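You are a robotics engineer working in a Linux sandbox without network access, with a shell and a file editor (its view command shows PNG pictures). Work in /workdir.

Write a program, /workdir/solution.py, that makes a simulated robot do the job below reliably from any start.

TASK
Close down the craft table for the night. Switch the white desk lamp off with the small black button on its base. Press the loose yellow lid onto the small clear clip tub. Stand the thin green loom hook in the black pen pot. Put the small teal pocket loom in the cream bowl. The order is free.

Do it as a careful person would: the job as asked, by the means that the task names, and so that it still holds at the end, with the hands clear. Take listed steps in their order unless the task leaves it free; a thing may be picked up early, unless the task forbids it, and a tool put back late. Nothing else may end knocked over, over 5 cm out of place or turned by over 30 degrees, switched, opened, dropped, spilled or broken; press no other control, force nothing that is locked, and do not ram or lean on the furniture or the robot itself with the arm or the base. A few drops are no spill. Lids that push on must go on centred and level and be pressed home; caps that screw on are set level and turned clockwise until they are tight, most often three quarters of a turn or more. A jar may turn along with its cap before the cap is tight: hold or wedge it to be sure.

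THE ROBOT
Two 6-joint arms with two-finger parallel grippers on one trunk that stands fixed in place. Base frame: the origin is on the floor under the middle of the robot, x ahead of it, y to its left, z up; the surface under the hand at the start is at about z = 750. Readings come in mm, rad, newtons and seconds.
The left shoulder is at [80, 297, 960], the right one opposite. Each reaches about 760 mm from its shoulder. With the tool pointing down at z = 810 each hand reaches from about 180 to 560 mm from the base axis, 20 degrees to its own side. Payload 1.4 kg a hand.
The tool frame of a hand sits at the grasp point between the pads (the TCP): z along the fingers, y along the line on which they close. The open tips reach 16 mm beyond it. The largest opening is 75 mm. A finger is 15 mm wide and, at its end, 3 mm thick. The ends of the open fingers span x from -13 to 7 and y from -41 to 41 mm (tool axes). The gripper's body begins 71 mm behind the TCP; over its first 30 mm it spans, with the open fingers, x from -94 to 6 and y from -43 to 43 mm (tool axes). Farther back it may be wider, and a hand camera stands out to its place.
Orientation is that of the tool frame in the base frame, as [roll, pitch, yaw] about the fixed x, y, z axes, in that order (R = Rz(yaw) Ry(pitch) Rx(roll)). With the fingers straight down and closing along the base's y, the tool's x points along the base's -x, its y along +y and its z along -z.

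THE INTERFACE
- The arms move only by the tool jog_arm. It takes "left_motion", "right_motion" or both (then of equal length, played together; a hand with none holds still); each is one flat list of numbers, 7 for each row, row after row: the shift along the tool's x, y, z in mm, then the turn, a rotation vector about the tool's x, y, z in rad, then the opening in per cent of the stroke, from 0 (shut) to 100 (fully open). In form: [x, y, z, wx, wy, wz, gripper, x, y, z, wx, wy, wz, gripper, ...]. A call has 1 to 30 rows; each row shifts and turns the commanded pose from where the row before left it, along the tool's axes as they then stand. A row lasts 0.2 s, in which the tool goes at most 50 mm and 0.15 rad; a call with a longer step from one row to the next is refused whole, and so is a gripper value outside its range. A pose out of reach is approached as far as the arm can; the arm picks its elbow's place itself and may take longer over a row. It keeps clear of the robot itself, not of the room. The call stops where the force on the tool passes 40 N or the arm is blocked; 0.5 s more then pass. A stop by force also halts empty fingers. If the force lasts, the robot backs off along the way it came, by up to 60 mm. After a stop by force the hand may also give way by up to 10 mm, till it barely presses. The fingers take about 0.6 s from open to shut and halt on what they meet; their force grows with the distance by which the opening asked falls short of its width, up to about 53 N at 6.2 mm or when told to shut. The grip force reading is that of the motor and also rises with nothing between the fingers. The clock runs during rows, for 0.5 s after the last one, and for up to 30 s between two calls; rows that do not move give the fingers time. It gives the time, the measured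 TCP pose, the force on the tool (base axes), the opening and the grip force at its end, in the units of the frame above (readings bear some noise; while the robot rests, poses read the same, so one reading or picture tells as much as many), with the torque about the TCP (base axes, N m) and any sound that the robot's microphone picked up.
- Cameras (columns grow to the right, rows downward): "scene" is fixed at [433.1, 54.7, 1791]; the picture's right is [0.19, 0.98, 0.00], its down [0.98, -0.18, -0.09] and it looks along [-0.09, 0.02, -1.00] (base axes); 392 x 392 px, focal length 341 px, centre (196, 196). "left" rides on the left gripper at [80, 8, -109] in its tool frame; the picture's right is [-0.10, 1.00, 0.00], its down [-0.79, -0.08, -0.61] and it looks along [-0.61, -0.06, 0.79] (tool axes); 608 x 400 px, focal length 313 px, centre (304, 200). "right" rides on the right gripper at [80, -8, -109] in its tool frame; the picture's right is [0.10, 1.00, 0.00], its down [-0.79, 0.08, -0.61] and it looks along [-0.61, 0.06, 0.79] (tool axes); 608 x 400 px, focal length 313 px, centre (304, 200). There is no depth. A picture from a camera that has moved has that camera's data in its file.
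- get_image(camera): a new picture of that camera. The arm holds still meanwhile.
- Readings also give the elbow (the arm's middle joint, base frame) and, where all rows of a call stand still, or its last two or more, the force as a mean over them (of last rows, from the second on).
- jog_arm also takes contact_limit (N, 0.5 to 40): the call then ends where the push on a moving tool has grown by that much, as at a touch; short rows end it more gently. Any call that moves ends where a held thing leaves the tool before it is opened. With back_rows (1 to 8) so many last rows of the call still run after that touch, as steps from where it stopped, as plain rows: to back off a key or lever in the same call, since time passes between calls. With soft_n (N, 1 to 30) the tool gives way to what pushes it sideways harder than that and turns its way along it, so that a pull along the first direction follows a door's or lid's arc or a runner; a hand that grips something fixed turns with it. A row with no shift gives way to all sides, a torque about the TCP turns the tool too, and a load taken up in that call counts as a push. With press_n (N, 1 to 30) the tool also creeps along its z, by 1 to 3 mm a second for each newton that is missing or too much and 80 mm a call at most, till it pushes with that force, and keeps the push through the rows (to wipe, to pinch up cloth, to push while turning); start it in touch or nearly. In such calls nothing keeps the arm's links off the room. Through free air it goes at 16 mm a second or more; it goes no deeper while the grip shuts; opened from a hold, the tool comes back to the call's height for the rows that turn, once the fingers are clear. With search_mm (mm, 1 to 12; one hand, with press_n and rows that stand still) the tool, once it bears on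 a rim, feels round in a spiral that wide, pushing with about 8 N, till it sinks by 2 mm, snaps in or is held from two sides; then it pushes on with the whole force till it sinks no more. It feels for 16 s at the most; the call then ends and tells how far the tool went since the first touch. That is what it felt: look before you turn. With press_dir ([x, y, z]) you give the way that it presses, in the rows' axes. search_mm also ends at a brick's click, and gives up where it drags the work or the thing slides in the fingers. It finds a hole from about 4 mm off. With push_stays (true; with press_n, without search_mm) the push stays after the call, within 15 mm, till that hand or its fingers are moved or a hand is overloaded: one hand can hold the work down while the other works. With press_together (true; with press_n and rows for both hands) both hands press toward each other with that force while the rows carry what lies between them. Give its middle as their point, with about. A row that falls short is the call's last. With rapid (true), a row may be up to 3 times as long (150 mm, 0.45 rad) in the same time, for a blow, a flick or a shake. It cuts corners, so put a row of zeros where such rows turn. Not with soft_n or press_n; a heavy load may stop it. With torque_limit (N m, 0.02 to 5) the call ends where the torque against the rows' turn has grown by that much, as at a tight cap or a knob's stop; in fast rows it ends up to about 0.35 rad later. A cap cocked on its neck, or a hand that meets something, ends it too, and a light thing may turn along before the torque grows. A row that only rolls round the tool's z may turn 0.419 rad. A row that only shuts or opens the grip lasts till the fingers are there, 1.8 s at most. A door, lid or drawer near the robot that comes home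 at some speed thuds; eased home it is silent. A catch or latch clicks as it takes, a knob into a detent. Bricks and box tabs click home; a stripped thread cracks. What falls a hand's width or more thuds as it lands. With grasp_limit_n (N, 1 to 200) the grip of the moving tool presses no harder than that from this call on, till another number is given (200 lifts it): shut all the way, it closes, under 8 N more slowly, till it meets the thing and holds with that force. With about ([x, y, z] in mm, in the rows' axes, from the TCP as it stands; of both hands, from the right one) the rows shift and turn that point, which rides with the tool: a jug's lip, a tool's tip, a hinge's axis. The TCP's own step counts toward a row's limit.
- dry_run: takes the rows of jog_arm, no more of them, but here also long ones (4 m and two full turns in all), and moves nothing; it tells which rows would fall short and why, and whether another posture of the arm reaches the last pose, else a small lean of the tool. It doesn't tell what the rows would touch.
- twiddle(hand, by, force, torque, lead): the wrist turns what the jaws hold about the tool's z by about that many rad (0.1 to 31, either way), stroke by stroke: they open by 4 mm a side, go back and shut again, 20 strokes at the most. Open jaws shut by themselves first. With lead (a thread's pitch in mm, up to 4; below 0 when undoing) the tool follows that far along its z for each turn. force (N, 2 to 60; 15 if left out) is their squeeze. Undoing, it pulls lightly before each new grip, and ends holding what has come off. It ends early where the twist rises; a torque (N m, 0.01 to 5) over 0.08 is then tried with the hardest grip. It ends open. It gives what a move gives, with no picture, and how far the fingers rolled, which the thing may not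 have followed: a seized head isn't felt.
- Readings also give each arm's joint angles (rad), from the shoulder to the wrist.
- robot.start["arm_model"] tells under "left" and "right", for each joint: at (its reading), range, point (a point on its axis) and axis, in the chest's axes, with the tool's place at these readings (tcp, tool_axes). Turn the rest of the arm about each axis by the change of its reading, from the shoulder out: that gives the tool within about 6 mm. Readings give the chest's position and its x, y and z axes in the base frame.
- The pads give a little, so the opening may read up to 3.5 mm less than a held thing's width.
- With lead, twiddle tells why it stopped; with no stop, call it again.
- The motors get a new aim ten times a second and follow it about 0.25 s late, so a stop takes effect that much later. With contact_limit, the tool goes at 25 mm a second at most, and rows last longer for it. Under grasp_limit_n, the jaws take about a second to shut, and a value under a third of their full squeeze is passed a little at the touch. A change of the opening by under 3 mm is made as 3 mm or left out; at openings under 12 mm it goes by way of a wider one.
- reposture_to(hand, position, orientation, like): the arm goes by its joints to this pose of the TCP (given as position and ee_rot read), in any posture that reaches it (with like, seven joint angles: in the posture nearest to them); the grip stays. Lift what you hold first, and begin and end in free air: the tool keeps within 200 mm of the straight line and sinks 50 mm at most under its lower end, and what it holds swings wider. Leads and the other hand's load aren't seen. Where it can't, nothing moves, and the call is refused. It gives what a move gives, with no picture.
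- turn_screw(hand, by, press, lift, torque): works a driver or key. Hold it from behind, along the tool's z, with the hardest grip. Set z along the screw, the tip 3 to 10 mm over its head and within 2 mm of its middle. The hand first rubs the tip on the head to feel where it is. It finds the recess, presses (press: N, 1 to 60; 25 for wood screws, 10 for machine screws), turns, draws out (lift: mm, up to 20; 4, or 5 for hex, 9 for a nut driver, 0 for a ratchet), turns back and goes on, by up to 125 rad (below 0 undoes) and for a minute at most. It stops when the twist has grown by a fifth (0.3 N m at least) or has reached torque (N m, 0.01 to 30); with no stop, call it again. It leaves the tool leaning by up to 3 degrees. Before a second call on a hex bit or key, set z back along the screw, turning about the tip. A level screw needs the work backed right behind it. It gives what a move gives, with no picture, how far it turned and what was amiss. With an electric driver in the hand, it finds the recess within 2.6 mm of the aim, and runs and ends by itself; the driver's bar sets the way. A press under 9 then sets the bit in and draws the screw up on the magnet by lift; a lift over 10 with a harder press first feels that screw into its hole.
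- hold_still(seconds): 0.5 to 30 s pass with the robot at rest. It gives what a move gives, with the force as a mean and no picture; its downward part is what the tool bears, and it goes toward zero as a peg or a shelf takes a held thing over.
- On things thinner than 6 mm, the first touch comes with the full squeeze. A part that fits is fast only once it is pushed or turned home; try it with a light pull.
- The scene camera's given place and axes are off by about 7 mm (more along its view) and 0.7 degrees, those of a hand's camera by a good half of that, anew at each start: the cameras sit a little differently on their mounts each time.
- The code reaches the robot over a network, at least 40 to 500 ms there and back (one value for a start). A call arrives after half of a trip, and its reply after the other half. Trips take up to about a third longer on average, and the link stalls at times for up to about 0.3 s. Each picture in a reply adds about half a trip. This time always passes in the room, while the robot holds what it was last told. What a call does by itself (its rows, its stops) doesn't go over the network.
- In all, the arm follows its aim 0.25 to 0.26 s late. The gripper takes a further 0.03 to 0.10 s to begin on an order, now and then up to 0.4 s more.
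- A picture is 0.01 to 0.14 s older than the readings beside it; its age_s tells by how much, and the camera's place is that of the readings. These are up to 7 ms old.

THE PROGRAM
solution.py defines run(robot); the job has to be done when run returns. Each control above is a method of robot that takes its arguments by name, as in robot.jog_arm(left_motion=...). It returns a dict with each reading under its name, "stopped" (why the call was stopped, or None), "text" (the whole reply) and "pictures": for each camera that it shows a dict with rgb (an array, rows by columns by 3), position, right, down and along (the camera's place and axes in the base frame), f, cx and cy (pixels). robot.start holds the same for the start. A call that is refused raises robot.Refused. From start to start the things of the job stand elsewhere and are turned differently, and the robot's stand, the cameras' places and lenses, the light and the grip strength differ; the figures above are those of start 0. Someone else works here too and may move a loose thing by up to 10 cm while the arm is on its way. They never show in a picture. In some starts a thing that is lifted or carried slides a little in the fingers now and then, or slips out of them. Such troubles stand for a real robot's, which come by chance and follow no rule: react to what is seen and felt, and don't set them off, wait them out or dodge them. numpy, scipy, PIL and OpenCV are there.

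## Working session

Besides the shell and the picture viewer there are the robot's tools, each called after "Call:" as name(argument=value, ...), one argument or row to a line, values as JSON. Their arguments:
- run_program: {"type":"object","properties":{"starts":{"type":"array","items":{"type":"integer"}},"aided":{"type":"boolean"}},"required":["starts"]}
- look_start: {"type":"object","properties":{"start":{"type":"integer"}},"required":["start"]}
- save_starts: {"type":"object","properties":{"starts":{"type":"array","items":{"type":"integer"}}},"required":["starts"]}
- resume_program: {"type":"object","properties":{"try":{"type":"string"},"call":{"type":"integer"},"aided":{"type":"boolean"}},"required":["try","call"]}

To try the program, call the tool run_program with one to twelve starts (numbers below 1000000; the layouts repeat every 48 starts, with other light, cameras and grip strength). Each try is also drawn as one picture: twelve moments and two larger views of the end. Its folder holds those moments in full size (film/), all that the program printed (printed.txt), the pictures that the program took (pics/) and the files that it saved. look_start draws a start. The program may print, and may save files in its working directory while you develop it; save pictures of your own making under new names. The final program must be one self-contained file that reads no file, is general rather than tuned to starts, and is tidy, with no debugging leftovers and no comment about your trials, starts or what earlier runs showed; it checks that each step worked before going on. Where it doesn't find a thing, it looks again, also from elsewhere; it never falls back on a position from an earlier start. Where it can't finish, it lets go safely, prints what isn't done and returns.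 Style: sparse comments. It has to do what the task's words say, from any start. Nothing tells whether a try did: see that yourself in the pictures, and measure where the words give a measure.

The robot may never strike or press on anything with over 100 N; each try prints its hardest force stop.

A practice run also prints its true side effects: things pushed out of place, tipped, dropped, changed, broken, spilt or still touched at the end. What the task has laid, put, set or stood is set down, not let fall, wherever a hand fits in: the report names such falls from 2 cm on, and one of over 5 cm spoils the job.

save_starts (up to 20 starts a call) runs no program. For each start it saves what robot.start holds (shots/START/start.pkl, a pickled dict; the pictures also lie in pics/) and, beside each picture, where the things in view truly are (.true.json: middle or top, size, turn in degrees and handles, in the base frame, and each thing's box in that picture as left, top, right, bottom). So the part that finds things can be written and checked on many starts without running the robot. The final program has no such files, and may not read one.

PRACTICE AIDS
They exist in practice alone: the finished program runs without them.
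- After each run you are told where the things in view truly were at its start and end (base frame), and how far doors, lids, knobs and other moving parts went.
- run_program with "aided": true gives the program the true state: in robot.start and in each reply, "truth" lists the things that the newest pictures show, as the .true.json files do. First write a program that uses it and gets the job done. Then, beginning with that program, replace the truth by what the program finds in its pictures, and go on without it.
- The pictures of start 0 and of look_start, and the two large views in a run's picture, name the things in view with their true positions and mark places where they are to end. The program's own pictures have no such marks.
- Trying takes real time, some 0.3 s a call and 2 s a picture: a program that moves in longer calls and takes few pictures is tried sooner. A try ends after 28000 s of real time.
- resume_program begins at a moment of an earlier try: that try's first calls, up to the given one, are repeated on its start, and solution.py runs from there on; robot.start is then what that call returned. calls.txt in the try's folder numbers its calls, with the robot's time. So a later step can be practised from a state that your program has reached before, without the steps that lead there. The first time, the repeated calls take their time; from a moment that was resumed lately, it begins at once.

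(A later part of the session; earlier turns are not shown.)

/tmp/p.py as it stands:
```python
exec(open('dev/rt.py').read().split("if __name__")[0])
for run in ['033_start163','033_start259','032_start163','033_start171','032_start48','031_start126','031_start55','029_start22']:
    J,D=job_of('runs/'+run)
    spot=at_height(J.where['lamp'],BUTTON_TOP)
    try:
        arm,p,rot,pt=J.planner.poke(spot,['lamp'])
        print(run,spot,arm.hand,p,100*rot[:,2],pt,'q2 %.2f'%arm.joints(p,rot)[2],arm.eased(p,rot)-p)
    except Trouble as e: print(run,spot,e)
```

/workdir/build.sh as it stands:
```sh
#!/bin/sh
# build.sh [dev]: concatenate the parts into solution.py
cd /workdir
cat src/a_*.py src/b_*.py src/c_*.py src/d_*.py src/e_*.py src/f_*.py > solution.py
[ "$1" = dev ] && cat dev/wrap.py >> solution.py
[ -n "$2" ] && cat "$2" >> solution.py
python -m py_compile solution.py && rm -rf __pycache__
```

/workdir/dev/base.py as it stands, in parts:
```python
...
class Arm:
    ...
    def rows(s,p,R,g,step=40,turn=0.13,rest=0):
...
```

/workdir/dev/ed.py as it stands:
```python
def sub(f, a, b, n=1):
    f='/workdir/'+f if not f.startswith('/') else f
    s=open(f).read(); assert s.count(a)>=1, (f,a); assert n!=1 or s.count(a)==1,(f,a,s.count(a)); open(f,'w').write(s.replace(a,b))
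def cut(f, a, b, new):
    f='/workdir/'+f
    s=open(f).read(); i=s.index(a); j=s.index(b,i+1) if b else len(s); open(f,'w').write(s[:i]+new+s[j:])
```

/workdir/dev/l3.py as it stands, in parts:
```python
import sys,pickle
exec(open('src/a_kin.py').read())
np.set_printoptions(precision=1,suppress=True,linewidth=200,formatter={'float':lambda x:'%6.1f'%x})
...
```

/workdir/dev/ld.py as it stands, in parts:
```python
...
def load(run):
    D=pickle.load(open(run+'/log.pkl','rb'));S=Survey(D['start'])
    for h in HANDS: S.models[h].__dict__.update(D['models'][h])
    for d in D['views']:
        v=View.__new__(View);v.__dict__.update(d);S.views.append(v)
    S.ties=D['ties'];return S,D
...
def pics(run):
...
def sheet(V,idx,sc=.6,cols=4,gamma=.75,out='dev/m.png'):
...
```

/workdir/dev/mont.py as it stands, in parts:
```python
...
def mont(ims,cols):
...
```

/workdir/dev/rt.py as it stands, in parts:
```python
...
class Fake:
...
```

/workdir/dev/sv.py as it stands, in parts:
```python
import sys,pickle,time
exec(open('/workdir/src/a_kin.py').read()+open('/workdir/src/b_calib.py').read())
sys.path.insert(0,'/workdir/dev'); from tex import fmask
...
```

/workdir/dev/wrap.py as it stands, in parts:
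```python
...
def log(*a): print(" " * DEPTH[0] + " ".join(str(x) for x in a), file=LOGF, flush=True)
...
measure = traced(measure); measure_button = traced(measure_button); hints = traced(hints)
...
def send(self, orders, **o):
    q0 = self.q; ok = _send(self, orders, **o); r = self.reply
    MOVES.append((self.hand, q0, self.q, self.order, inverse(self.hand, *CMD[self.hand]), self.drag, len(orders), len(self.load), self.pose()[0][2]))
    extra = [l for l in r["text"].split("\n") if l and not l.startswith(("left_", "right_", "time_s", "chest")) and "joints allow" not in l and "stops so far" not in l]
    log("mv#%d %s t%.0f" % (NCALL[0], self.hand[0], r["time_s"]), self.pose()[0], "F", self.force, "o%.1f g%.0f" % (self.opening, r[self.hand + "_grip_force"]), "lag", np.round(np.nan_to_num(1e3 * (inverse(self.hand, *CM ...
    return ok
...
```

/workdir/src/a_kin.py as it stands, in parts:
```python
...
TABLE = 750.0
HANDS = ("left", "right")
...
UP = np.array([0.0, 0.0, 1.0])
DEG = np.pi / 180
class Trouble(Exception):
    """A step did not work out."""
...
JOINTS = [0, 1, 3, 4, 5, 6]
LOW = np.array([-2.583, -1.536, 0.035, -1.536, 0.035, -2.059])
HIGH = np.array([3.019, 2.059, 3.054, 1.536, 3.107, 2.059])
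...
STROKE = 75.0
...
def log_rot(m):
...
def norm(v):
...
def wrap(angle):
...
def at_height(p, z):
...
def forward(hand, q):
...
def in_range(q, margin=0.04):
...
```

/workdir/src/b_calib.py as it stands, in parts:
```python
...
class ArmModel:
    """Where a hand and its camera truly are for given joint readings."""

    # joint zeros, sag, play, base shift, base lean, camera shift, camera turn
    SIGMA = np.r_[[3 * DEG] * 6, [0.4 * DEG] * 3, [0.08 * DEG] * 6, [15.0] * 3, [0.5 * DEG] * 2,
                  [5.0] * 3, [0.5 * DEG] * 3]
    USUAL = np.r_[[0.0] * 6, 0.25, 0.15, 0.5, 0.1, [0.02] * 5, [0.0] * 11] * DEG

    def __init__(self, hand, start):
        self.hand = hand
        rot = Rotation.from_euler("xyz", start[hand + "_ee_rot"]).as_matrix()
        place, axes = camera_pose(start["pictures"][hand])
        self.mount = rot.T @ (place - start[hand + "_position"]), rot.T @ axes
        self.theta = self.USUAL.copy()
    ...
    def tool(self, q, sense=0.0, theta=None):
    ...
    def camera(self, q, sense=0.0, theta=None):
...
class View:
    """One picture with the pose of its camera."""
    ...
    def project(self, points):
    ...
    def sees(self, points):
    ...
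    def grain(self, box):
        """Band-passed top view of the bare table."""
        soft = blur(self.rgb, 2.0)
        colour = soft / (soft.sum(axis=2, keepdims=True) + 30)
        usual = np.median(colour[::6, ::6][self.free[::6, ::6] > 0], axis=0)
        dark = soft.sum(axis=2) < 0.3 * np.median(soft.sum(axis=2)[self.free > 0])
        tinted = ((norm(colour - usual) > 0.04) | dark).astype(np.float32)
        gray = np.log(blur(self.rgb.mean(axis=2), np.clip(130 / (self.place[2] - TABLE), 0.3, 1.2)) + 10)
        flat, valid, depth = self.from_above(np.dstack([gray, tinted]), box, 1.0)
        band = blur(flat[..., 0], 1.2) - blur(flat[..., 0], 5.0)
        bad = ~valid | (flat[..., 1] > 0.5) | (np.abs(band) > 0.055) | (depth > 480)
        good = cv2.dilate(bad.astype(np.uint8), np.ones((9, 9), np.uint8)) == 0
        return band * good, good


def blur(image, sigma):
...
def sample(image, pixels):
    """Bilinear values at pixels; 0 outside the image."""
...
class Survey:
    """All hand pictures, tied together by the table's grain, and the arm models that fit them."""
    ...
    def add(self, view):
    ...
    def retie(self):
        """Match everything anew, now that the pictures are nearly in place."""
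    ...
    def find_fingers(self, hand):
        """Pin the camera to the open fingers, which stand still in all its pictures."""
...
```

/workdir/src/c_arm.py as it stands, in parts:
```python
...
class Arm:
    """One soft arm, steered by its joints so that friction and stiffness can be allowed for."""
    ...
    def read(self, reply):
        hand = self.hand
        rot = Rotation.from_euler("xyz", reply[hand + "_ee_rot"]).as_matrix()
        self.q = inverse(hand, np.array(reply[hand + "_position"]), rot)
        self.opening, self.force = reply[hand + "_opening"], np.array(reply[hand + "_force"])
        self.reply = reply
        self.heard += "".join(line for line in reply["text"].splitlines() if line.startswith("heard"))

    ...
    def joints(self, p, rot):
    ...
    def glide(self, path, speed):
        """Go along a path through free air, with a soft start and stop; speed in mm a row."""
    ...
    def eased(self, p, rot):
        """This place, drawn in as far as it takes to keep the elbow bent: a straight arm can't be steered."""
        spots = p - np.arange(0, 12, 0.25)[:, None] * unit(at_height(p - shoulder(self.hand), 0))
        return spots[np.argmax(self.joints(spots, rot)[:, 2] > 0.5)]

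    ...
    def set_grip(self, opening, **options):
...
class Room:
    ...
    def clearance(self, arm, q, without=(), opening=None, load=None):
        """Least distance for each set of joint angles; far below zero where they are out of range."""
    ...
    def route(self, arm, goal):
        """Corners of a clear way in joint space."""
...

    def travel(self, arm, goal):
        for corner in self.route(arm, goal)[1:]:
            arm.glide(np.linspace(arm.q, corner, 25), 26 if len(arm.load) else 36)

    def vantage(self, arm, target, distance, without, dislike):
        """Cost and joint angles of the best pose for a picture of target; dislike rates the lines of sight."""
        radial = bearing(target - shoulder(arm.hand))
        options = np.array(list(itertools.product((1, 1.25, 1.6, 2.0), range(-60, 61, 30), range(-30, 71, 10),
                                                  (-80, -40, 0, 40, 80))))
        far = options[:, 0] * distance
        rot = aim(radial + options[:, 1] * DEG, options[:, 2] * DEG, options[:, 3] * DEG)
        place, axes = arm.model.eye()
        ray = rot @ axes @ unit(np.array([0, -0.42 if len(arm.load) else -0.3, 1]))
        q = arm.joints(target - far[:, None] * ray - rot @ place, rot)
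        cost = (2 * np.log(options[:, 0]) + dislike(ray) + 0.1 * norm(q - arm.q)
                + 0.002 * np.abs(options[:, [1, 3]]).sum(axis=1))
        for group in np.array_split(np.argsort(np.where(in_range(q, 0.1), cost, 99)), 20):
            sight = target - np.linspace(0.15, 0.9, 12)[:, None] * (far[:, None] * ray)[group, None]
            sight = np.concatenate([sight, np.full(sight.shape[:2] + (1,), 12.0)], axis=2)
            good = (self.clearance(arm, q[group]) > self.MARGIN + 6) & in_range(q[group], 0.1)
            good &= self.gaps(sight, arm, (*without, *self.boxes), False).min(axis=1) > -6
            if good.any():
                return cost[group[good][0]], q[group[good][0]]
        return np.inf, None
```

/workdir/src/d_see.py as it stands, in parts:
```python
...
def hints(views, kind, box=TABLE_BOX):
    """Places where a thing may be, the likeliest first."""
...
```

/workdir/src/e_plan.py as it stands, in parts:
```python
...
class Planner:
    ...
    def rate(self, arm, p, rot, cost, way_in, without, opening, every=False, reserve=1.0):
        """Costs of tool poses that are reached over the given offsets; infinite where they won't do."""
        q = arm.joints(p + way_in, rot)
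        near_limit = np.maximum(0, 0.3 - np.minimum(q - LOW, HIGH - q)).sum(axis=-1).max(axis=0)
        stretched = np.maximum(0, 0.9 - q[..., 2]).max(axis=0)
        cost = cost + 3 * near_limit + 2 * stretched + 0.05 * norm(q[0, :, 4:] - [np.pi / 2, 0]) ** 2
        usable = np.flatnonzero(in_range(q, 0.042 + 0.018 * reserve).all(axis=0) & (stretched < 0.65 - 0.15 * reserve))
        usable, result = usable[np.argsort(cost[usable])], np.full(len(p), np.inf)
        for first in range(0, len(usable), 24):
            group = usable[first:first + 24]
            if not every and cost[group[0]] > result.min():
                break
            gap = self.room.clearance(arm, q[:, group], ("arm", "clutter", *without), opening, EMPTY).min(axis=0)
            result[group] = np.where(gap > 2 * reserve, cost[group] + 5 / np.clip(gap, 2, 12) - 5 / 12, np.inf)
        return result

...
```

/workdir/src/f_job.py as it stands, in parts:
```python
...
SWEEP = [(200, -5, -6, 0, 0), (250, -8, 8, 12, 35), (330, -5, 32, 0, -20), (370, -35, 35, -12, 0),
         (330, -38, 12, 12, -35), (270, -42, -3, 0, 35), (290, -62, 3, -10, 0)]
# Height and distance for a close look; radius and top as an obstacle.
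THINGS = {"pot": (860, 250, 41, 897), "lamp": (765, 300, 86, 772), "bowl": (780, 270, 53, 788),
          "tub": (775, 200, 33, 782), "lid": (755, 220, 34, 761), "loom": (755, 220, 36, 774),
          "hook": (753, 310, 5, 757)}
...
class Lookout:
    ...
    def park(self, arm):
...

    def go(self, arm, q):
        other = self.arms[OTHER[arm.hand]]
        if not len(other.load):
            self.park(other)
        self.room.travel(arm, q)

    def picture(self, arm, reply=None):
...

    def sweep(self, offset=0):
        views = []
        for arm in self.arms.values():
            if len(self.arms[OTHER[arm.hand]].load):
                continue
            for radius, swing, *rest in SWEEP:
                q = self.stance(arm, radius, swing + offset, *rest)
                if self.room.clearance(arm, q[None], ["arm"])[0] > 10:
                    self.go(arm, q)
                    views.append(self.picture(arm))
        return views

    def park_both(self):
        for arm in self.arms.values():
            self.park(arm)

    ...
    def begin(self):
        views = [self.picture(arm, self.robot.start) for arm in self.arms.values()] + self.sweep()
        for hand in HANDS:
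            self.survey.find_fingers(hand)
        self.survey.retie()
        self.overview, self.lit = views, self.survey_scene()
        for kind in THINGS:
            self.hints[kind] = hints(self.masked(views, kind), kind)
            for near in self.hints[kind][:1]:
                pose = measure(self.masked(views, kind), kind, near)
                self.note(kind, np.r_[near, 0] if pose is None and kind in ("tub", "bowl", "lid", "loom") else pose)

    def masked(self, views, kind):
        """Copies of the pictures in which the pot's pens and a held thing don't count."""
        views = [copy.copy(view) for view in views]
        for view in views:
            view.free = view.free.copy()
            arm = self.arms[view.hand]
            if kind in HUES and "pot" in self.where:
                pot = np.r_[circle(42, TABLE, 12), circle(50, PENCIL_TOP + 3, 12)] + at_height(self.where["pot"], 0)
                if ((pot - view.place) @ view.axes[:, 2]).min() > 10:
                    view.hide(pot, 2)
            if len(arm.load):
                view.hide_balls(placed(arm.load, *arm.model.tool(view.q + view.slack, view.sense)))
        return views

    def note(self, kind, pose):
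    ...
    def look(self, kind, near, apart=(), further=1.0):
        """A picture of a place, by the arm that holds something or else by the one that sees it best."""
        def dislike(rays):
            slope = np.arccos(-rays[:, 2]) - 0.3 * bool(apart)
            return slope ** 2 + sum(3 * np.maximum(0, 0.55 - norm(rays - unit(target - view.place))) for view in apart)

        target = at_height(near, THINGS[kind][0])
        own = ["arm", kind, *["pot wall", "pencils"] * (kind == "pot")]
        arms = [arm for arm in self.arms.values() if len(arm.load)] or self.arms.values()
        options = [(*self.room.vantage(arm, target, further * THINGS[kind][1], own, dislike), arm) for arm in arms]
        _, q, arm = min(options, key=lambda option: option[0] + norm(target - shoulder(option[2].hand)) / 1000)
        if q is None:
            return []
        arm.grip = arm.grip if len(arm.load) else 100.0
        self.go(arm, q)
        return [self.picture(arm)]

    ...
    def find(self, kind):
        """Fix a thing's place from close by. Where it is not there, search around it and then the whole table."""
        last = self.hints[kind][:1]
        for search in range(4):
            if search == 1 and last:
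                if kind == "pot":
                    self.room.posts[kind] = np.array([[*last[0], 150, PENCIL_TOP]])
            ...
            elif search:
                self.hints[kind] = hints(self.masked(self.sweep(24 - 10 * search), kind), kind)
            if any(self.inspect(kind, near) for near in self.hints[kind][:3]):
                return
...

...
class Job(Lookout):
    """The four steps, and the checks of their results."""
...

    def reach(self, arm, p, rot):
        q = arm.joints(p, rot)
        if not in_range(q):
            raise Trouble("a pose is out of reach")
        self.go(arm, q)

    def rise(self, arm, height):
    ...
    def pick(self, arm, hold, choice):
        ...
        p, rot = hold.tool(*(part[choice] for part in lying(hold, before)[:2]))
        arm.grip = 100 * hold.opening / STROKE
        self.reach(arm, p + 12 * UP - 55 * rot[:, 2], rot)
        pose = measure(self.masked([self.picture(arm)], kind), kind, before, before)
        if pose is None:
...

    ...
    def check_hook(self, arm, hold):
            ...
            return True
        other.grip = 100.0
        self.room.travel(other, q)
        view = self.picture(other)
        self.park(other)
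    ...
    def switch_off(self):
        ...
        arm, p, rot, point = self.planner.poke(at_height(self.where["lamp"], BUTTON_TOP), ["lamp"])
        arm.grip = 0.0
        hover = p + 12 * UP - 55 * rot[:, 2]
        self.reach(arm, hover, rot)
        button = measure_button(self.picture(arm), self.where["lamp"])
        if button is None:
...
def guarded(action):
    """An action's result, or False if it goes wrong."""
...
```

View /workdir/dev/m.png

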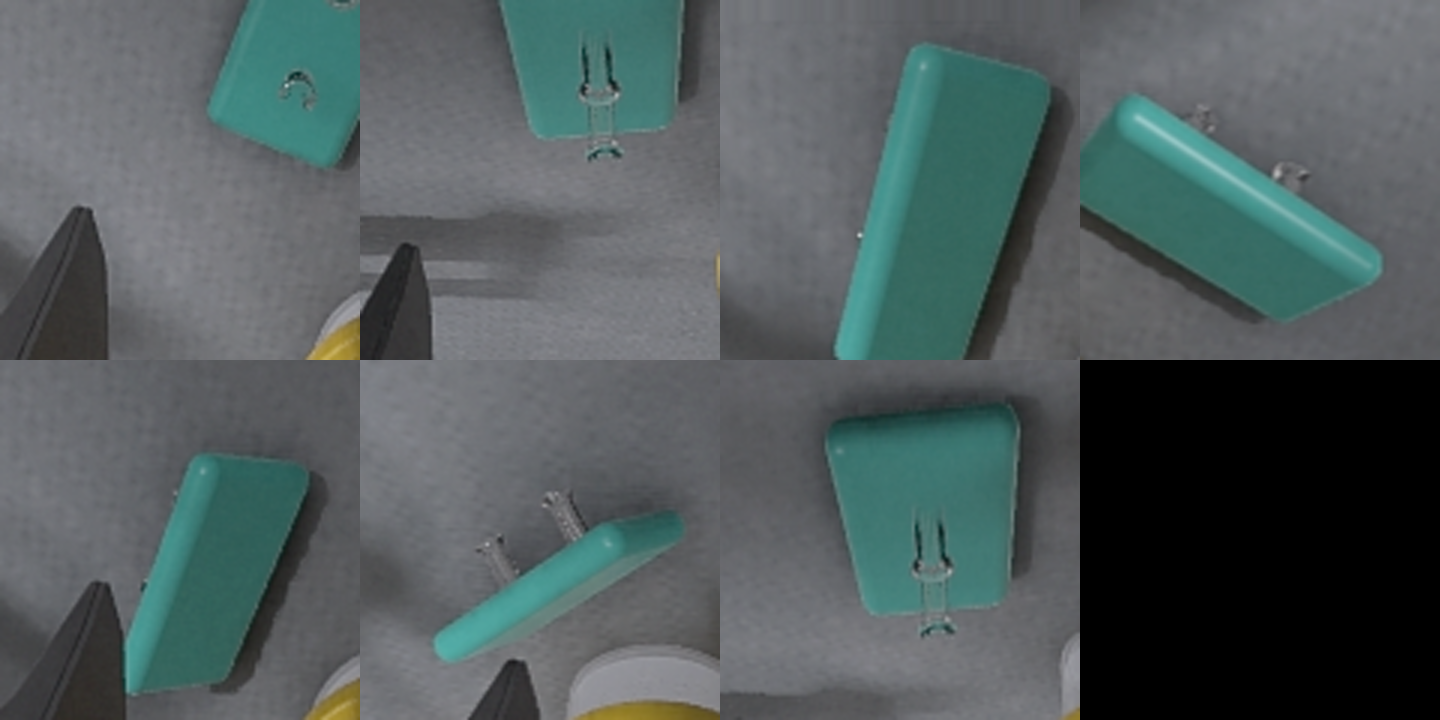

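```bash
cd /workdir; export OPENBLAS_NUM_THREADS=1; cat > /tmp/e.py <<'E'
exec(open('dev/ed.py').read())
sub('src/a_kin.py','''LOW = np.array([-2.583, -1.536, 0.035,''','''# The elbow is straight at 0.24, and can't be steered well near that.
LOW = np.array([-2.583, -1.536, 0.36,''')
sub('src/c_arm.py','''        self.opening, self.force = reply[hand + "_opening"], np.array(reply[hand + "_force"])
        self.reply = reply
''','''        if not self.q[2] > LOW[2]:
            self.q = np.array(reply[hand + "_joint angles"])[JOINTS]
        self.opening, self.reply = reply[hand + "_opening"], reply
''')
sub('dev/wrap.py','"F", self.force,','"F", np.array(r[self.hand + "_force"]),')
sub('src/c_arm.py','''"""This place, drawn in as far as it takes to keep the elbow bent: a straight arm can't be steered."""''','''"""This place, drawn in as far as it takes to keep the elbow well bent."""''')
sub('src/c_arm.py','''    def travel(self, arm, goal):
        for corner in self.route(arm, goal)[1:]:
            arm.glide(np.linspace(arm.q, corner, 25), 26 if len(arm.load) else 36)
''','''    def travel(self, arm, goal, opening=None):
        """Take a clear way. Fingers that are to narrow do so before it, and to widen after it."""
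        if opening is not None and opening < arm.opening - 3:
            arm.set_grip(opening)
        for corner in self.route(arm, goal)[1:]:
            arm.glide(np.linspace(arm.q, corner, 25), 26 if len(arm.load) else 36)
        if opening is not None and opening > arm.opening + 3:
            arm.set_grip(opening)
''')
sub('src/c_arm.py','''            good = (self.clearance(arm, q[group]) > self.MARGIN + 6) & in_range(q[group], 0.1)
''','''            good = (self.clearance(arm, q[group], opening=STROKE) > self.MARGIN + 6) & in_range(q[group], 0.1)
''')
sub('src/e_plan.py','''        usable = np.flatnonzero(in_range(q, 0.042 + 0.018 * reserve).all(axis=0) & (stretched < 0.65 - 0.15 * reserve))
''','''        usable = np.flatnonzero(in_range(q, 0.042 + 0.018 * reserve).all(axis=0))
''')
sub('src/f_job.py','''    def go(self, arm, q):
''','''    def go(self, arm, q, opening=None):
''')
sub('src/f_job.py','''            self.park(other)
        self.room.travel(arm, q)
''','''            self.park(other)
        self.room.travel(arm, q, opening)
''')
sub('src/f_job.py','''        arm.grip = arm.grip if len(arm.load) else 100.0
        self.go(arm, q)
''','''        self.go(arm, q, None if len(arm.load) else STROKE)
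''')
sub('src/f_job.py','''    def reach(self, arm, p, rot):
        q = arm.joints(p, rot)
        if not in_range(q):
            raise Trouble("a pose is out of reach")
        self.go(arm, q)
''','''    def reach(self, arm, p, rot, opening=None):
        q = arm.joints(p, rot)
        if not in_range(q):
            raise Trouble("a pose is out of reach")
        self.go(arm, q, opening)
''')
sub('src/f_job.py','''        arm.grip = 100 * hold.opening / STROKE
        self.reach(arm, p + 12 * UP - 55 * rot[:, 2], rot)
''','''        self.reach(arm, p + 12 * UP - 55 * rot[:, 2], rot, hold.opening)
''')
sub('src/f_job.py','''        other.grip = 100.0
        self.room.travel(other, q)
''','''        self.room.travel(other, q, STROKE)
''')
sub('src/f_job.py','''        arm.grip = 0.0
        hover = p + 12 * UP - 55 * rot[:, 2]
        self.reach(arm, hover, rot)
''','''        hover = p + 12 * UP - 55 * rot[:, 2]
        self.reach(arm, hover, rot, 0)
''')
cut('src/f_job.py','''        for kind in THINGS:
            self.hints[kind] = hints(self.masked(views, kind), kind)''','    def masked(','''        for kind in THINGS:
            shown = self.masked(views, kind)
            self.hints[kind] = hints(shown, kind)
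            poses = (measure(shown, kind, near) for near in self.hints[kind][:3])
            rough = np.r_[self.hints[kind][0], 0] if self.hints[kind] and kind not in ("pot", "lamp", "hook") else None
            self.note(kind, next((pose for pose in poses if pose is not None), rough))
        # The tall things bar the way to the others as long as they may be anywhere.
        for kind in "pot", "lamp":
            if kind not in self.where:
                guarded(lambda: self.find(kind))

''')
E
python /tmp/e.py; grep -n "\.force" src/*; cat > /tmp/b.py <<'E'
exec(open('dev/ld.py').read())
V,D=pics('runs/036_start52')
V=V[:16]
H=hints(V,'pot'); print(H)
for h in H: print(measure(V,'pot',h))
print(D['where']['pot'])
E
python /tmp/b.py; python /tmp/p.py
```

```text
[array([ 540. , -100.3]), array([497.5, -77.5]), array([654.4,  64.8])]
[ 528.3 -103.6  542.4 -100.9  538.5  -61.8  518.1 -145.3]
[ 527.8 -103.7  542.3 -100.9  537.9  -61.7  517.7 -145.7]
None
[ 524.9 -101.4  543.5 -101.1  512.8 -142.5  537.   -60.3]
033_start163 [774.2 -13.  775. ] right [760.6 -14.7 783.2] [ 93.3  11.3 -34.2] [ 0.  -3.  15.7] q2 0.44 [-1.9 -0.8  0. ]
033_start259 [775.4 -12.1 775. ] right [761.7 -13.8 783.2] [ 93.3  11.3 -34.2] [ 0.  -3.  15.7] q2 0.39 [-2.8 -1.1  0. ]
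032_start163 [770.3 -11.2 775. ] right [756.6 -12.9 783.2] [ 93.2  11.7 -34.2] [ 0.  -3.  15.7] q2 0.52 [0. 0. 0.]
033_start171 [786.2 187.1 775. ] left [773.4 189.1 784.3] [ 89.6 -13.9 -42.3] [-0.   3.  15.7] q2 0.86 [0. 0. 0.]
032_start48 [720.3 193.2 775. ] left [713.2 194.3 790.8] [ 75.6 -12.2 -64.3] [ 7.5  0.  15.7] q2 0.97 [0. 0. 0.]
031_start126 [726.2 110.6 775. ] left [716.5 113.4 787.3] [ 73.7 -20.9 -64.3] [ 0.  -2.9 15.7] q2 0.90 [0. 0. 0.]
031_start55 [ 747.7 -343.3  775. ] right [ 739.2 -342.8  790.1] [ 81.8  -5.1 -57.4] [ 7.5  0.  15.7] q2 0.91 [0. 0. 0.]
029_start22 [716.2 138.8 775. ] left [709.2 140.6 790.8] [ 74.4 -18.3 -64.3] [ 7.5  0.  15.7] q2 0.86 [0. 0. 0.]
```

```bash
cd /workdir; export OPENBLAS_NUM_THREADS=1; grep "pic " runs/036_start52/log.txt | head -26 | cut -c1-75; cat > /tmp/b.py <<'E'
exec(open('dev/ld.py').read())
V,D=pics('runs/036_start52')
S=Survey(D['start'])
for v0 in V[:16]:
    v=View.__new__(View); v.__dict__.update(v0.__dict__); v.slack=np.zeros(6); v.ties=0
    v.place,v.axes=S.models[v.hand].camera(v.q,v.sense); S.add(v)
for h in HANDS: S.find_fingers(h)
S.retie()
print([(a,b,len(r)) for a,b,r,_ in S.ties])
for v,v0 in zip(S.views,V): print(v.hand,v.ties,v.place-v0.place,np.degrees(log_rot(v.axes@v0.axes.T)))
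H=hints(S.views,'pot'); print(H)
for h in H: print(measure(S.views,'pot',h))
sheet(V,range(16),.5)
E
python /tmp/b.py
```

```text
 pic 0 left ties 0 slack [0. 0. 0. 0. 0. 0.]
 pic 1 right ties 0 slack [0. 0. 0. 0. 0. 0.]
  pic 2 left ties 1 slack [-0.  0. -0.  0.  0.  0.]
  pic 3 left ties 2 slack [ 0.2  0.2  0.2  0.2  0.3 -0.2]
  pic 4 left ties 2 slack [ 0.2  0.1  0.1  0.  -0.1  0. ]
  pic 5 left ties 1 slack [ 0.1  0.1 -0.2 -0.2 -0.1  0.1]
  pic 6 left ties 4 slack [ 0.5 -0.4  0.3  0.8  0.8  0.1]
  pic 7 left ties 4 slack [ 0.   0.2 -0.1 -0.4 -0.  -0.3]
  pic 8 left ties 4 slack [-0.2  0.2  0.1 -0.2 -0.7 -0. ]
  pic 9 right ties 0 slack [0. 0. 0. 0. 0. 0.]
  pic 10 right ties 1 slack [ 0.5 -0.1 -0.1 -0.1 -0.4 -0.2]
  pic 11 right ties 1 slack [-1.  -0.6 -0.7 -0.4  0.5  0.7]
  pic 12 right ties 0 slack [0. 0. 0. 0. 0. 0.]
  pic 13 right ties 0 slack [0. 0. 0. 0. 0. 0.]
  pic 14 right ties 0 slack [0. 0. 0. 0. 0. 0.]
    pic 15 left ties 2 slack [ 0.1  0.3  0.1 -0.3  0.  -0.2]
    pic 16 left ties 3 slack [-0.1 -0.1 -0.1 -0.2 -0.1  0.2]
    pic 17 left ties 3 slack [ 0.2  0.1 -0.1 -0.2  0.1 -0.3]
    pic 18 left ties 4 slack [ 0.1 -0.2  0.3  0.7 -0.4  0.2]
     pic 19 left ties 4 slack [-0.   0.2  0.1  0.1 -0.6  0.3]
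    pic 20 left ties 4 slack [0.1 0.1 0.2 0.4 0.2 0.5]
     pic 21 left ties 4 slack [ 0.1  0.4  0.3  0.3 -0.6  0.3]
    pic 22 left ties 4 slack [-0.2 -0.1  0.3  0.7 -0.1 -0. ]
     pic 23 left ties 4 slack [ 0.1  0.3  0.3  0.1 -0.7  0.1]
    pic 24 right ties 0 slack [0. 0. 0. 0. 0. 0.]
    pic 25 left ties 3 slack [ 0.2 -0.   0.2  0.3 -0.3 -0.2]
[(0, 7, 33), (0, 8, 14), (2, 0, 67), (3, 2, 57), (3, 0, 59), (4, 3, 67), (4, 7, 70), (4, 8, 70), (4, 6, 21), (5, 8, 69), (5, 4, 70), (6, 3, 70), (6, 2, 70), (6, 5, 56), (6, 0, 62), (7, 3, 65), (7, 2, 18), (7, 6, 70), (7, 5, 70), (8, 7, 70), (8, 6, 67), (8, 3, 69), (8, 2, 17), (13, 12, 20), (15, 4, 70), (15, 3, 22)]
left 5 [-1.8  0.2 -1.2] [-0.  0.  0.]
right 0 [17.3  5.  46. ] [  3.5 -11.6  -2.2]
left 5 [-2.   1.  -1.2] [0. 0. 0.]
left 7 [-2.1  1.2 -1.4] [-0.1  0.   0. ]
left 6 [-2.4  1.2 -0.9] [-0.  0.  0.]
left 4 [-1.9  1.8 -1.3] [-0.  0.  0.]
left 7 [-1.5  1.7 -0.9] [-0.   0.1  0.1]
left 7 [-1.8  1.7 -1.3] [-0.   0.1  0. ]
left 7 [-1.5  1.7 -1.3] [-0.  0.  0.]
right 0 [12.2 -3.9 41.7] [ -5.5 -10.7  -1.6]
right 0 [13.4 -4.5 60.2] [ -5.2 -11.   -2.9]
right 0 [31.5 -4.7 52.5] [ -4.7 -10.9  -4.3]
right 1 [31.3 20.9 50.6] [  3.2 -12.   -3.8]
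right 1 [25.1  7.2 36.8] [ -0.8 -11.4  -1. ]
right 0 [18.  12.5 48.9] [  2.8 -12.2   0.5]
left 2 [-1.3  1.2 -1.1] [0.  0.2 0.1]
[array([925.2,  95.3]), array([531.1, -89.6]), array([ 635.8, -135.5])]
None
None
None
```

View /workdir/dev/m.png

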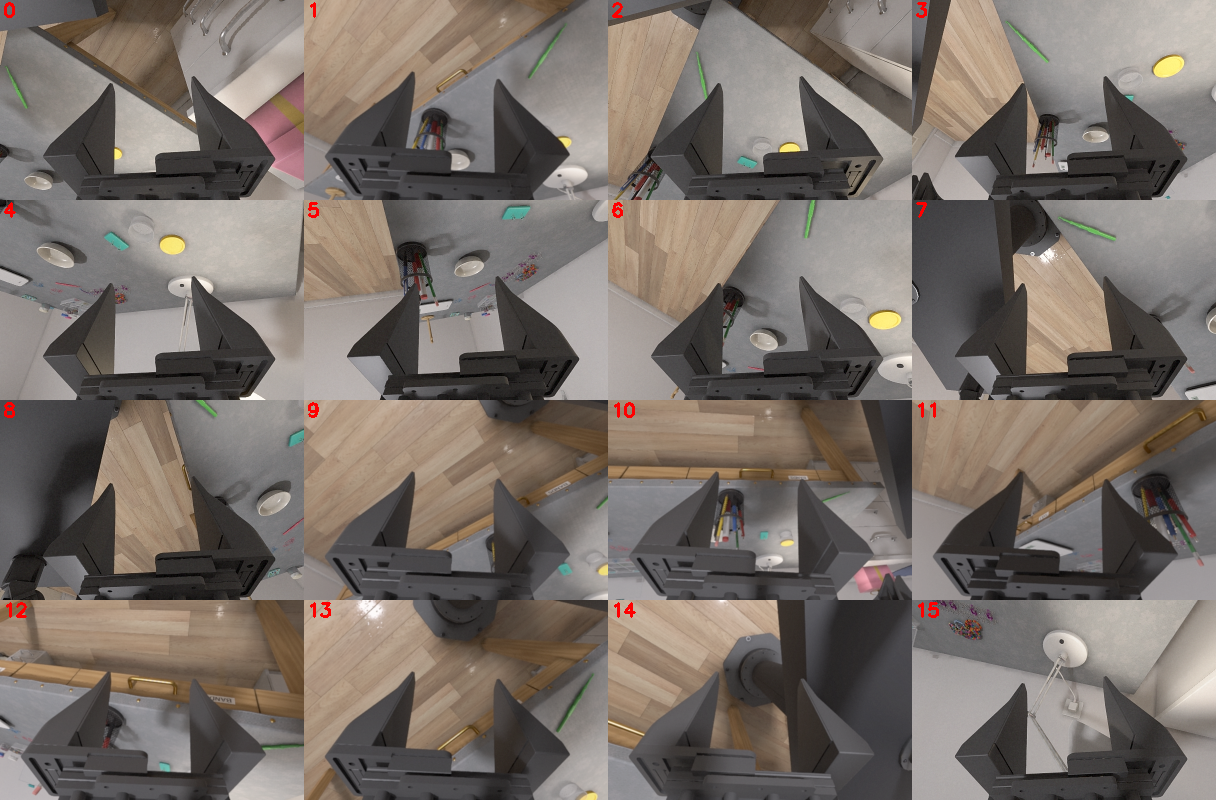

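```bash
cd /workdir; export OPENBLAS_NUM_THREADS=1; cat > /tmp/b.py <<'E'
exec(open('dev/ld.py').read())
T=[];seen={};ims=[];rows=[]
for run in sorted(glob.glob('runs/0[23]*'),reverse=True):
    s=int(run.split('start')[1])
    if s in seen or not os.path.exists(run+'/log.pkl'): continue
    D=pickle.load(open(run+'/log.pkl','rb')); seen[s]=1
    for h in HANDS:
        th=D['models'][h]['theta']
        if len(th)!=26: continue
        m=ArmModel(h,D['start']); m.theta=th; q=np.array([0.5,0.7,1.6,0.8,1.57,0]); p,r=m.tool(q); p0,r0=forward(h,q)
        T.append(np.r_[np.degrees(th[:6]),th[15:18],p-p0,np.degrees(norm(log_rot(r@r0.T)))])
    n=lambda a,b:sum(1 for i,j,_,_ in D['ties'] if i<16 and j<16 and {D['views'][i]['hand'],D['views'][j]['hand']}=={a,b})
    rows.append((min(n('left','left'),n('right','right')),s,n('left','left'),n('right','right'),n('left','right')))
    if s<48 and len(ims)<36: ims.append(cv2.putText(cv2.resize(D['start']['pictures']['scene']['rgb'][...,::-1],(170,170),interpolation=cv2.INTER_AREA),str(s),(3,16),0,.6,(0,0,255),2))
T=np.array(T); print(len(T)); print('mean',T.mean(0)); print('std ',T.std(0)); print('max ',np.abs(T).max(0))
print(np.corrcoef(T[:,:6].T).round(1)); print(sorted(rows)[:14])
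cv2.imwrite('dev/m.png',mont(ims,7))
E
python /tmp/b.py
```

```text
84
mean [ 0.1  0.2 -0.2 -0.7  0.3  0.2  0.   0.  -1.3  3.4 -1.9 -0.3  3.4]
std  [0.8 0.4 0.4 2.5 1.2 1.9 3.6 1.6 2.1 6.4 9.9 0.7 1.5]
max  [ 1.8  1.5  1.3  5.5  3.6  6.1  7.8  6.8  7.2 22.3 22.2  2.   6.8]
[[ 1.  -0.3 -0.1 -0.8  0.  -0.2]
 [-0.3  1.  -0.1  0.2 -0.3 -0.1]
 [-0.1 -0.1  1.   0.   0.   0.1]
 [-0.8  0.2  0.   1.   0.1  0.2]
 [ 0.  -0.3  0.   0.1  1.  -0.1]
 [-0.2 -0.1  0.1  0.2 -0.1  1. ]]
[(1, 31, 23, 1, 9), (1, 52, 25, 1, 0), (1, 79, 22, 1, 9), (13, 103, 13, 18, 26), (14, 7, 14, 20, 25), (15, 55, 15, 19, 25), (15, 81, 15, 23, 28), (15, 83, 15, 23, 27), (17, 35, 17, 23, 28), (18, 33, 18, 22, 28), (19, 129, 19, 22, 29), (20, 60, 20, 24, 28), (20, 75, 25, 20, 28), (20, 123, 25, 20, 27)]
```

View /workdir/dev/m.png

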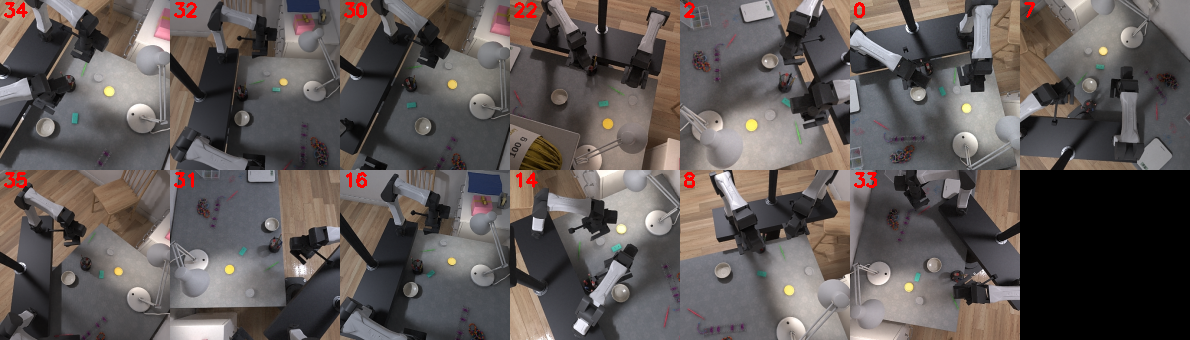

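```bash
cd /workdir; export OPENBLAS_NUM_THREADS=1; cat > /tmp/b.py <<'E'
exec(open('dev/ld.py').read())
np.set_printoptions(precision=3)
seen={};A=[];F=[];FI=[]
for run in sorted(glob.glob('runs/0[23]*'),reverse=True):
    s=int(run.split('start')[1])
    if s in seen or not os.path.exists(run+'/log.pkl'): continue
    V,D=pics(run); seen[s]=1
    W=D['where']; P=[W[k][:2] for k in ('pot','lamp','bowl','tub') if k in W]
    between=np.array([at_height(a+t*(b-a),TABLE) for a,b in itertools.combinations(P,2) for t in np.linspace(.3,.7,15)])
    for v in V[:24]:
        soft=blur(v.rgb,2.0); warm=(soft[...,0]-soft[...,2])/(soft.sum(axis=2)+30)
        ok=v.sees(between)
        if ok.sum()>20: A.append((np.median(sample(warm,v.project(between[ok]))),s))
        if s in (52,79,31,4) and v.hand=='right' and v.call<32: F.append((np.median(warm[v.free>0]),s))
A=np.array(A);print(np.percentile(A[:,0],[0,1,10,50,90,99,100]));print(np.array(F).T)
E
python /tmp/b.py
```

```text
[-0.064 -0.045 -0.023  0.001  0.024  0.048  0.06 ]
[[ 0.1    0.123  0.101  0.123  0.13   0.114  0.039  0.062  0.085  0.071 -0.019 -0.026 -0.005 -0.024 -0.033  0.08   0.104  0.088  0.001 -0.008  0.016 -0.004 -0.013]
 [52.    52.    52.    52.    52.    52.    52.    79.    79.    79.    79.    79.    79.    79.    79.    31.    31.    31.    31.    31.    31.    31.    31.   ]]
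```

```bash
cd /workdir; export OPENBLAS_NUM_THREADS=1; cat > /tmp/b.py <<'E'
exec(open('dev/ld.py').read())
np.set_printoptions(precision=3)
seen={};A=[];F=[];FI=[]
for run in sorted(glob.glob('runs/0[23]*'),reverse=True):
    s=int(run.split('start')[1])
    if s in seen or not os.path.exists(run+'/log.pkl'): continue
    V,D=pics(run); seen[s]=1
    W=D['where']; P=[W[k][:2] for k in ('pot','lamp','bowl','tub') if k in W]
    between=np.array([at_height(a+t*(b-a),TABLE) for a,b in itertools.combinations(P,2) for t in np.linspace(.3,.7,15)])
    for v in V[:30]:
        soft=blur(v.rgb,2.0); warm=(soft[...,0]-soft[...,2])/(soft.sum(axis=2)+30)
        ref=np.median(warm[v.free==0])
        ok=v.sees(between)
        if ok.sum()>20: A.append((np.median(sample(warm,v.project(between[ok])))-ref,s,ref))
        if s in (52,79,31,4) and v.hand=='right' and v.call<32: F.append((np.median(warm[v.free>0])-ref,s,ref))
A=np.array(A);print(np.percentile(A[:,[0,2]],[0,1,10,50,90,99,100],axis=0).T);print(np.array(F).T)
E
python /tmp/b.py
```

```text
[[-0.043 -0.032 -0.019 -0.005  0.012  0.02   0.06 ]
 [-0.059 -0.043 -0.02   0.001  0.026  0.047  0.052]]
[[ 0.091  0.122  0.092  0.099  0.118  0.095  0.029  0.087  0.12   0.1   -0.009 -0.015  0.02   0.008 -0.005  0.084  0.118  0.096 -0.012 -0.017  0.02   0.007 -0.005]
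 [52.    52.    52.    52.    52.    52.    52.    79.    79.    79.    79.    79.    79.    79.    79.    31.    31.    31.    31.    31.    31.    31.    31.   ]
 [ 0.009  0.001  0.009  0.024  0.012  0.019  0.01  -0.025 -0.035 -0.028 -0.009 -0.011 -0.024 -0.032 -0.029 -0.004 -0.013 -0.008  0.013  0.009 -0.005 -0.011 -0.008]]
```

```bash
cd /workdir; export OPENBLAS_NUM_THREADS=1; cat > /tmp/e.py <<'E'
exec(open('dev/ed.py').read())
sub('src/b_calib.py','''        usual = np.median(colour[::6, ::6][self.free[::6, ::6] > 0], axis=0)
        dark = soft.sum(axis=2) < 0.3 * np.median(soft.sum(axis=2)[self.free > 0])
        tinted = ((norm(colour - usual) > 0.04) | dark).astype(np.float32)
''','''        # The table is grey like the fingers; the floor, which may fill most of the picture, is not.
        warmth, shown = colour[..., 0] - colour[..., 2], self.free > 0
        grey = colour[::6, ::6][(shown & (warmth < np.median(warmth[~shown]) + 0.055))[::6, ::6]]
        usual = np.median(grey, axis=0) if len(grey) else 0
        dark = soft.sum(axis=2) < 0.3 * np.median(soft.sum(axis=2)[shown])
        tinted = ((norm(colour - usual) > 0.04) | dark).astype(np.float32)
''')
sub('src/b_calib.py','''    SIGMA = np.r_[[3 * DEG] * 6, [0.4 * DEG] * 3, [0.08 * DEG] * 6, [15.0] * 3, [0.5 * DEG] * 2,
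                  [5.0] * 3, [0.5 * DEG] * 3]''','''    SIGMA = np.r_[np.array([1.5, 1, 1, 3, 2, 2.5]) * DEG, [0.4 * DEG] * 3, [0.08 * DEG] * 6, [15.0] * 3,
                  [0.5 * DEG] * 2, [5.0] * 3, [0.5 * DEG] * 3]''')
sub('src/f_job.py','''         (330, -38, 12, 12, -35), (270, -42, -3, 0, 35), (290, -62, 3, -10, 0)]
''','''         (330, -38, 12, 12, -35), (270, -42, -3, 0, 35), (290, -62, 3, -10, 0)]
FAR_SWEEP = [(400, -56, 24, -10, -30), (420, -47, 34, 12, 30), (410, -40, 22, 0, 0), (430, -30, 36, -8, -35),
             (410, -20, 24, 10, 30), (420, -2, 30, 0, 0)]
''')
cut('src/f_job.py','    def sweep(self, offset=0):','    def park_both','''    def sweep(self, arms, stances):
        views = []
        for arm, stance in itertools.product(arms, stances):
            q = self.stance(arm, *stance)
            if self.room.clearance(arm, q[None], ["arm"])[0] > 10:
                self.go(arm, q)
                views.append(self.picture(arm))
        return views

    def usable_arms(self):
        """While one arm holds something, the other is left where it is."""
        return [arm for arm in self.arms.values() if len(arm.load)] or list(self.arms.values())

''')
sub('src/f_job.py','''        views = [self.picture(arm, self.robot.start) for arm in self.arms.values()] + self.sweep()
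''','''        arms = self.arms.values()
        views = [self.picture(arm, self.robot.start) for arm in arms] + self.sweep(arms, SWEEP)
        # An arm that has seen little of the table has to look farther out.
        views += self.sweep([arm for arm in arms if sum(v.ties for v in views if v.hand == arm.hand) < 40], FAR_SWEEP)
''')
sub('src/f_job.py','''        arms = [arm for arm in self.arms.values() if len(arm.load)] or self.arms.values()
        options = [(*self.room.vantage(arm, target, further * THINGS[kind][1], own, dislike), arm) for arm in arms]
''','''        away = further * THINGS[kind][1]
        options = [(*self.room.vantage(arm, target, away, own, dislike), arm) for arm in self.usable_arms()]
''')
sub('src/f_job.py','''        for search in range(4):
''','''        for search in range(3):
''')
sub('src/f_job.py','''                self.hints[kind] = hints(self.masked(self.sweep(24 - 10 * search), kind), kind)
''','''                self.hints[kind] = hints(self.masked(self.sweep(self.usable_arms(), SWEEP + FAR_SWEEP), kind), kind)
''')
E
python /tmp/e.py; cat > /tmp/b.py <<'E'
exec(open('dev/rt.py').read().split("if __name__")[0])
for run in ['036_start52','035_start79','035_start103','035_start174']:
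    V,D=pics('runs/'+run)
    S=Survey(D['start']); V=[v for v in V if v.call<31]
    for v0 in V:
        v=View.__new__(View); v.__dict__.update(v0.__dict__); v.slack=np.zeros(6); v.ties=0
        v.place,v.axes=S.models[v.hand].camera(v.q,v.sense); S.add(v)
    before=[sum(v.ties for v in S.views if v.hand==h) for h in HANDS]
    for h in HANDS: S.find_fingers(h)
    S.retie()
    print(run,before,[v.ties for v in S.views])
    for h in HANDS:
        d=np.array([np.r_[v.place-v0.place,np.degrees(log_rot(v.axes@v0.axes.T))] for v,v0 in zip(S.views,V) if v.hand==h]); print('  ',h,d.mean(0),d.std(0))
J=Job(Fake(D['start']))
for a in J.arms.values(): print([(round(J.room.clearance(a,J.stance(a,*s)[None],['arm'])[0]),round(J.stance(a,*s)[2],2)) for s in FAR_SWEEP])
E
python /tmp/b.py
```

```text
036_start52 [51, 21] [8, 10, 8, 9, 7, 6, 10, 9, 9, 5, 0, 2, 3, 6, 0]
   left [-1.3  0.5 -1.2 -0.1  0.  -0.2] [0.6 0.6 0.3 0.  0.  0. ]
   right [-2.2 -0.5 -1.2  0.1 -0.2 -0. ] [0.4 0.5 0.4 0.1 0.2 0.1]
035_start79 [49, 27] [6, 9, 8, 8, 7, 3, 10, 9, 7, 5, 0, 1, 5, 6, 0]
   left [-3.5  3.   0.1 -0.1  0.   0.9] [2.  0.7 0.2 0.1 0.  0. ]
   right [ 3.7  2.7  0.7  0.  -0.1  0.9] [1.5 0.6 0.5 0.1 0.2 0. ]
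035_start103 [52, 50] [12, 6, 6, 7, 6, 7, 11, 6, 10, 6, 5, 7, 9, 12, 9, 5]
   left [0.6 0.2 2.2 0.1 0.2 0.1] [0.4 1.1 0.6 0.1 0.1 0.1]
   right [ 1.  -1.   0.1  0.1  0.1  0.2] [0.4 0.4 0.3 0.  0.  0. ]
035_start174 [59, 53] [11, 13, 7, 7, 8, 8, 11, 11, 8, 8, 7, 7, 8, 12, 12]
   left [-4.9  1.4 -0.6  0.1  0.   0.9] [1.4 0.6 0.3 0.  0.  0. ]
   right [ 2.2  3.2 -1.6  0.1  0.   0.9] [1.5 0.8 0.3 0.  0.  0. ]
[(35, np.float64(1.54)), (33, np.float64(1.69)), (29, np.float64(1.4)), (8, np.float64(1.71)), (-34, np.float64(1.49)), (-52, np.float64(1.56))]
[(35, np.float64(1.54)), (33, np.float64(1.69)), (29, np.float64(1.4)), (8, np.float64(1.71)), (-34, np.float64(1.49)), (-52, np.float64(1.56))]
```

```bash
cd /workdir; ./build.sh dev; awk 'length>120 {print FILENAME": "FNR": "length}' src/*
```

```text
(no output)
```

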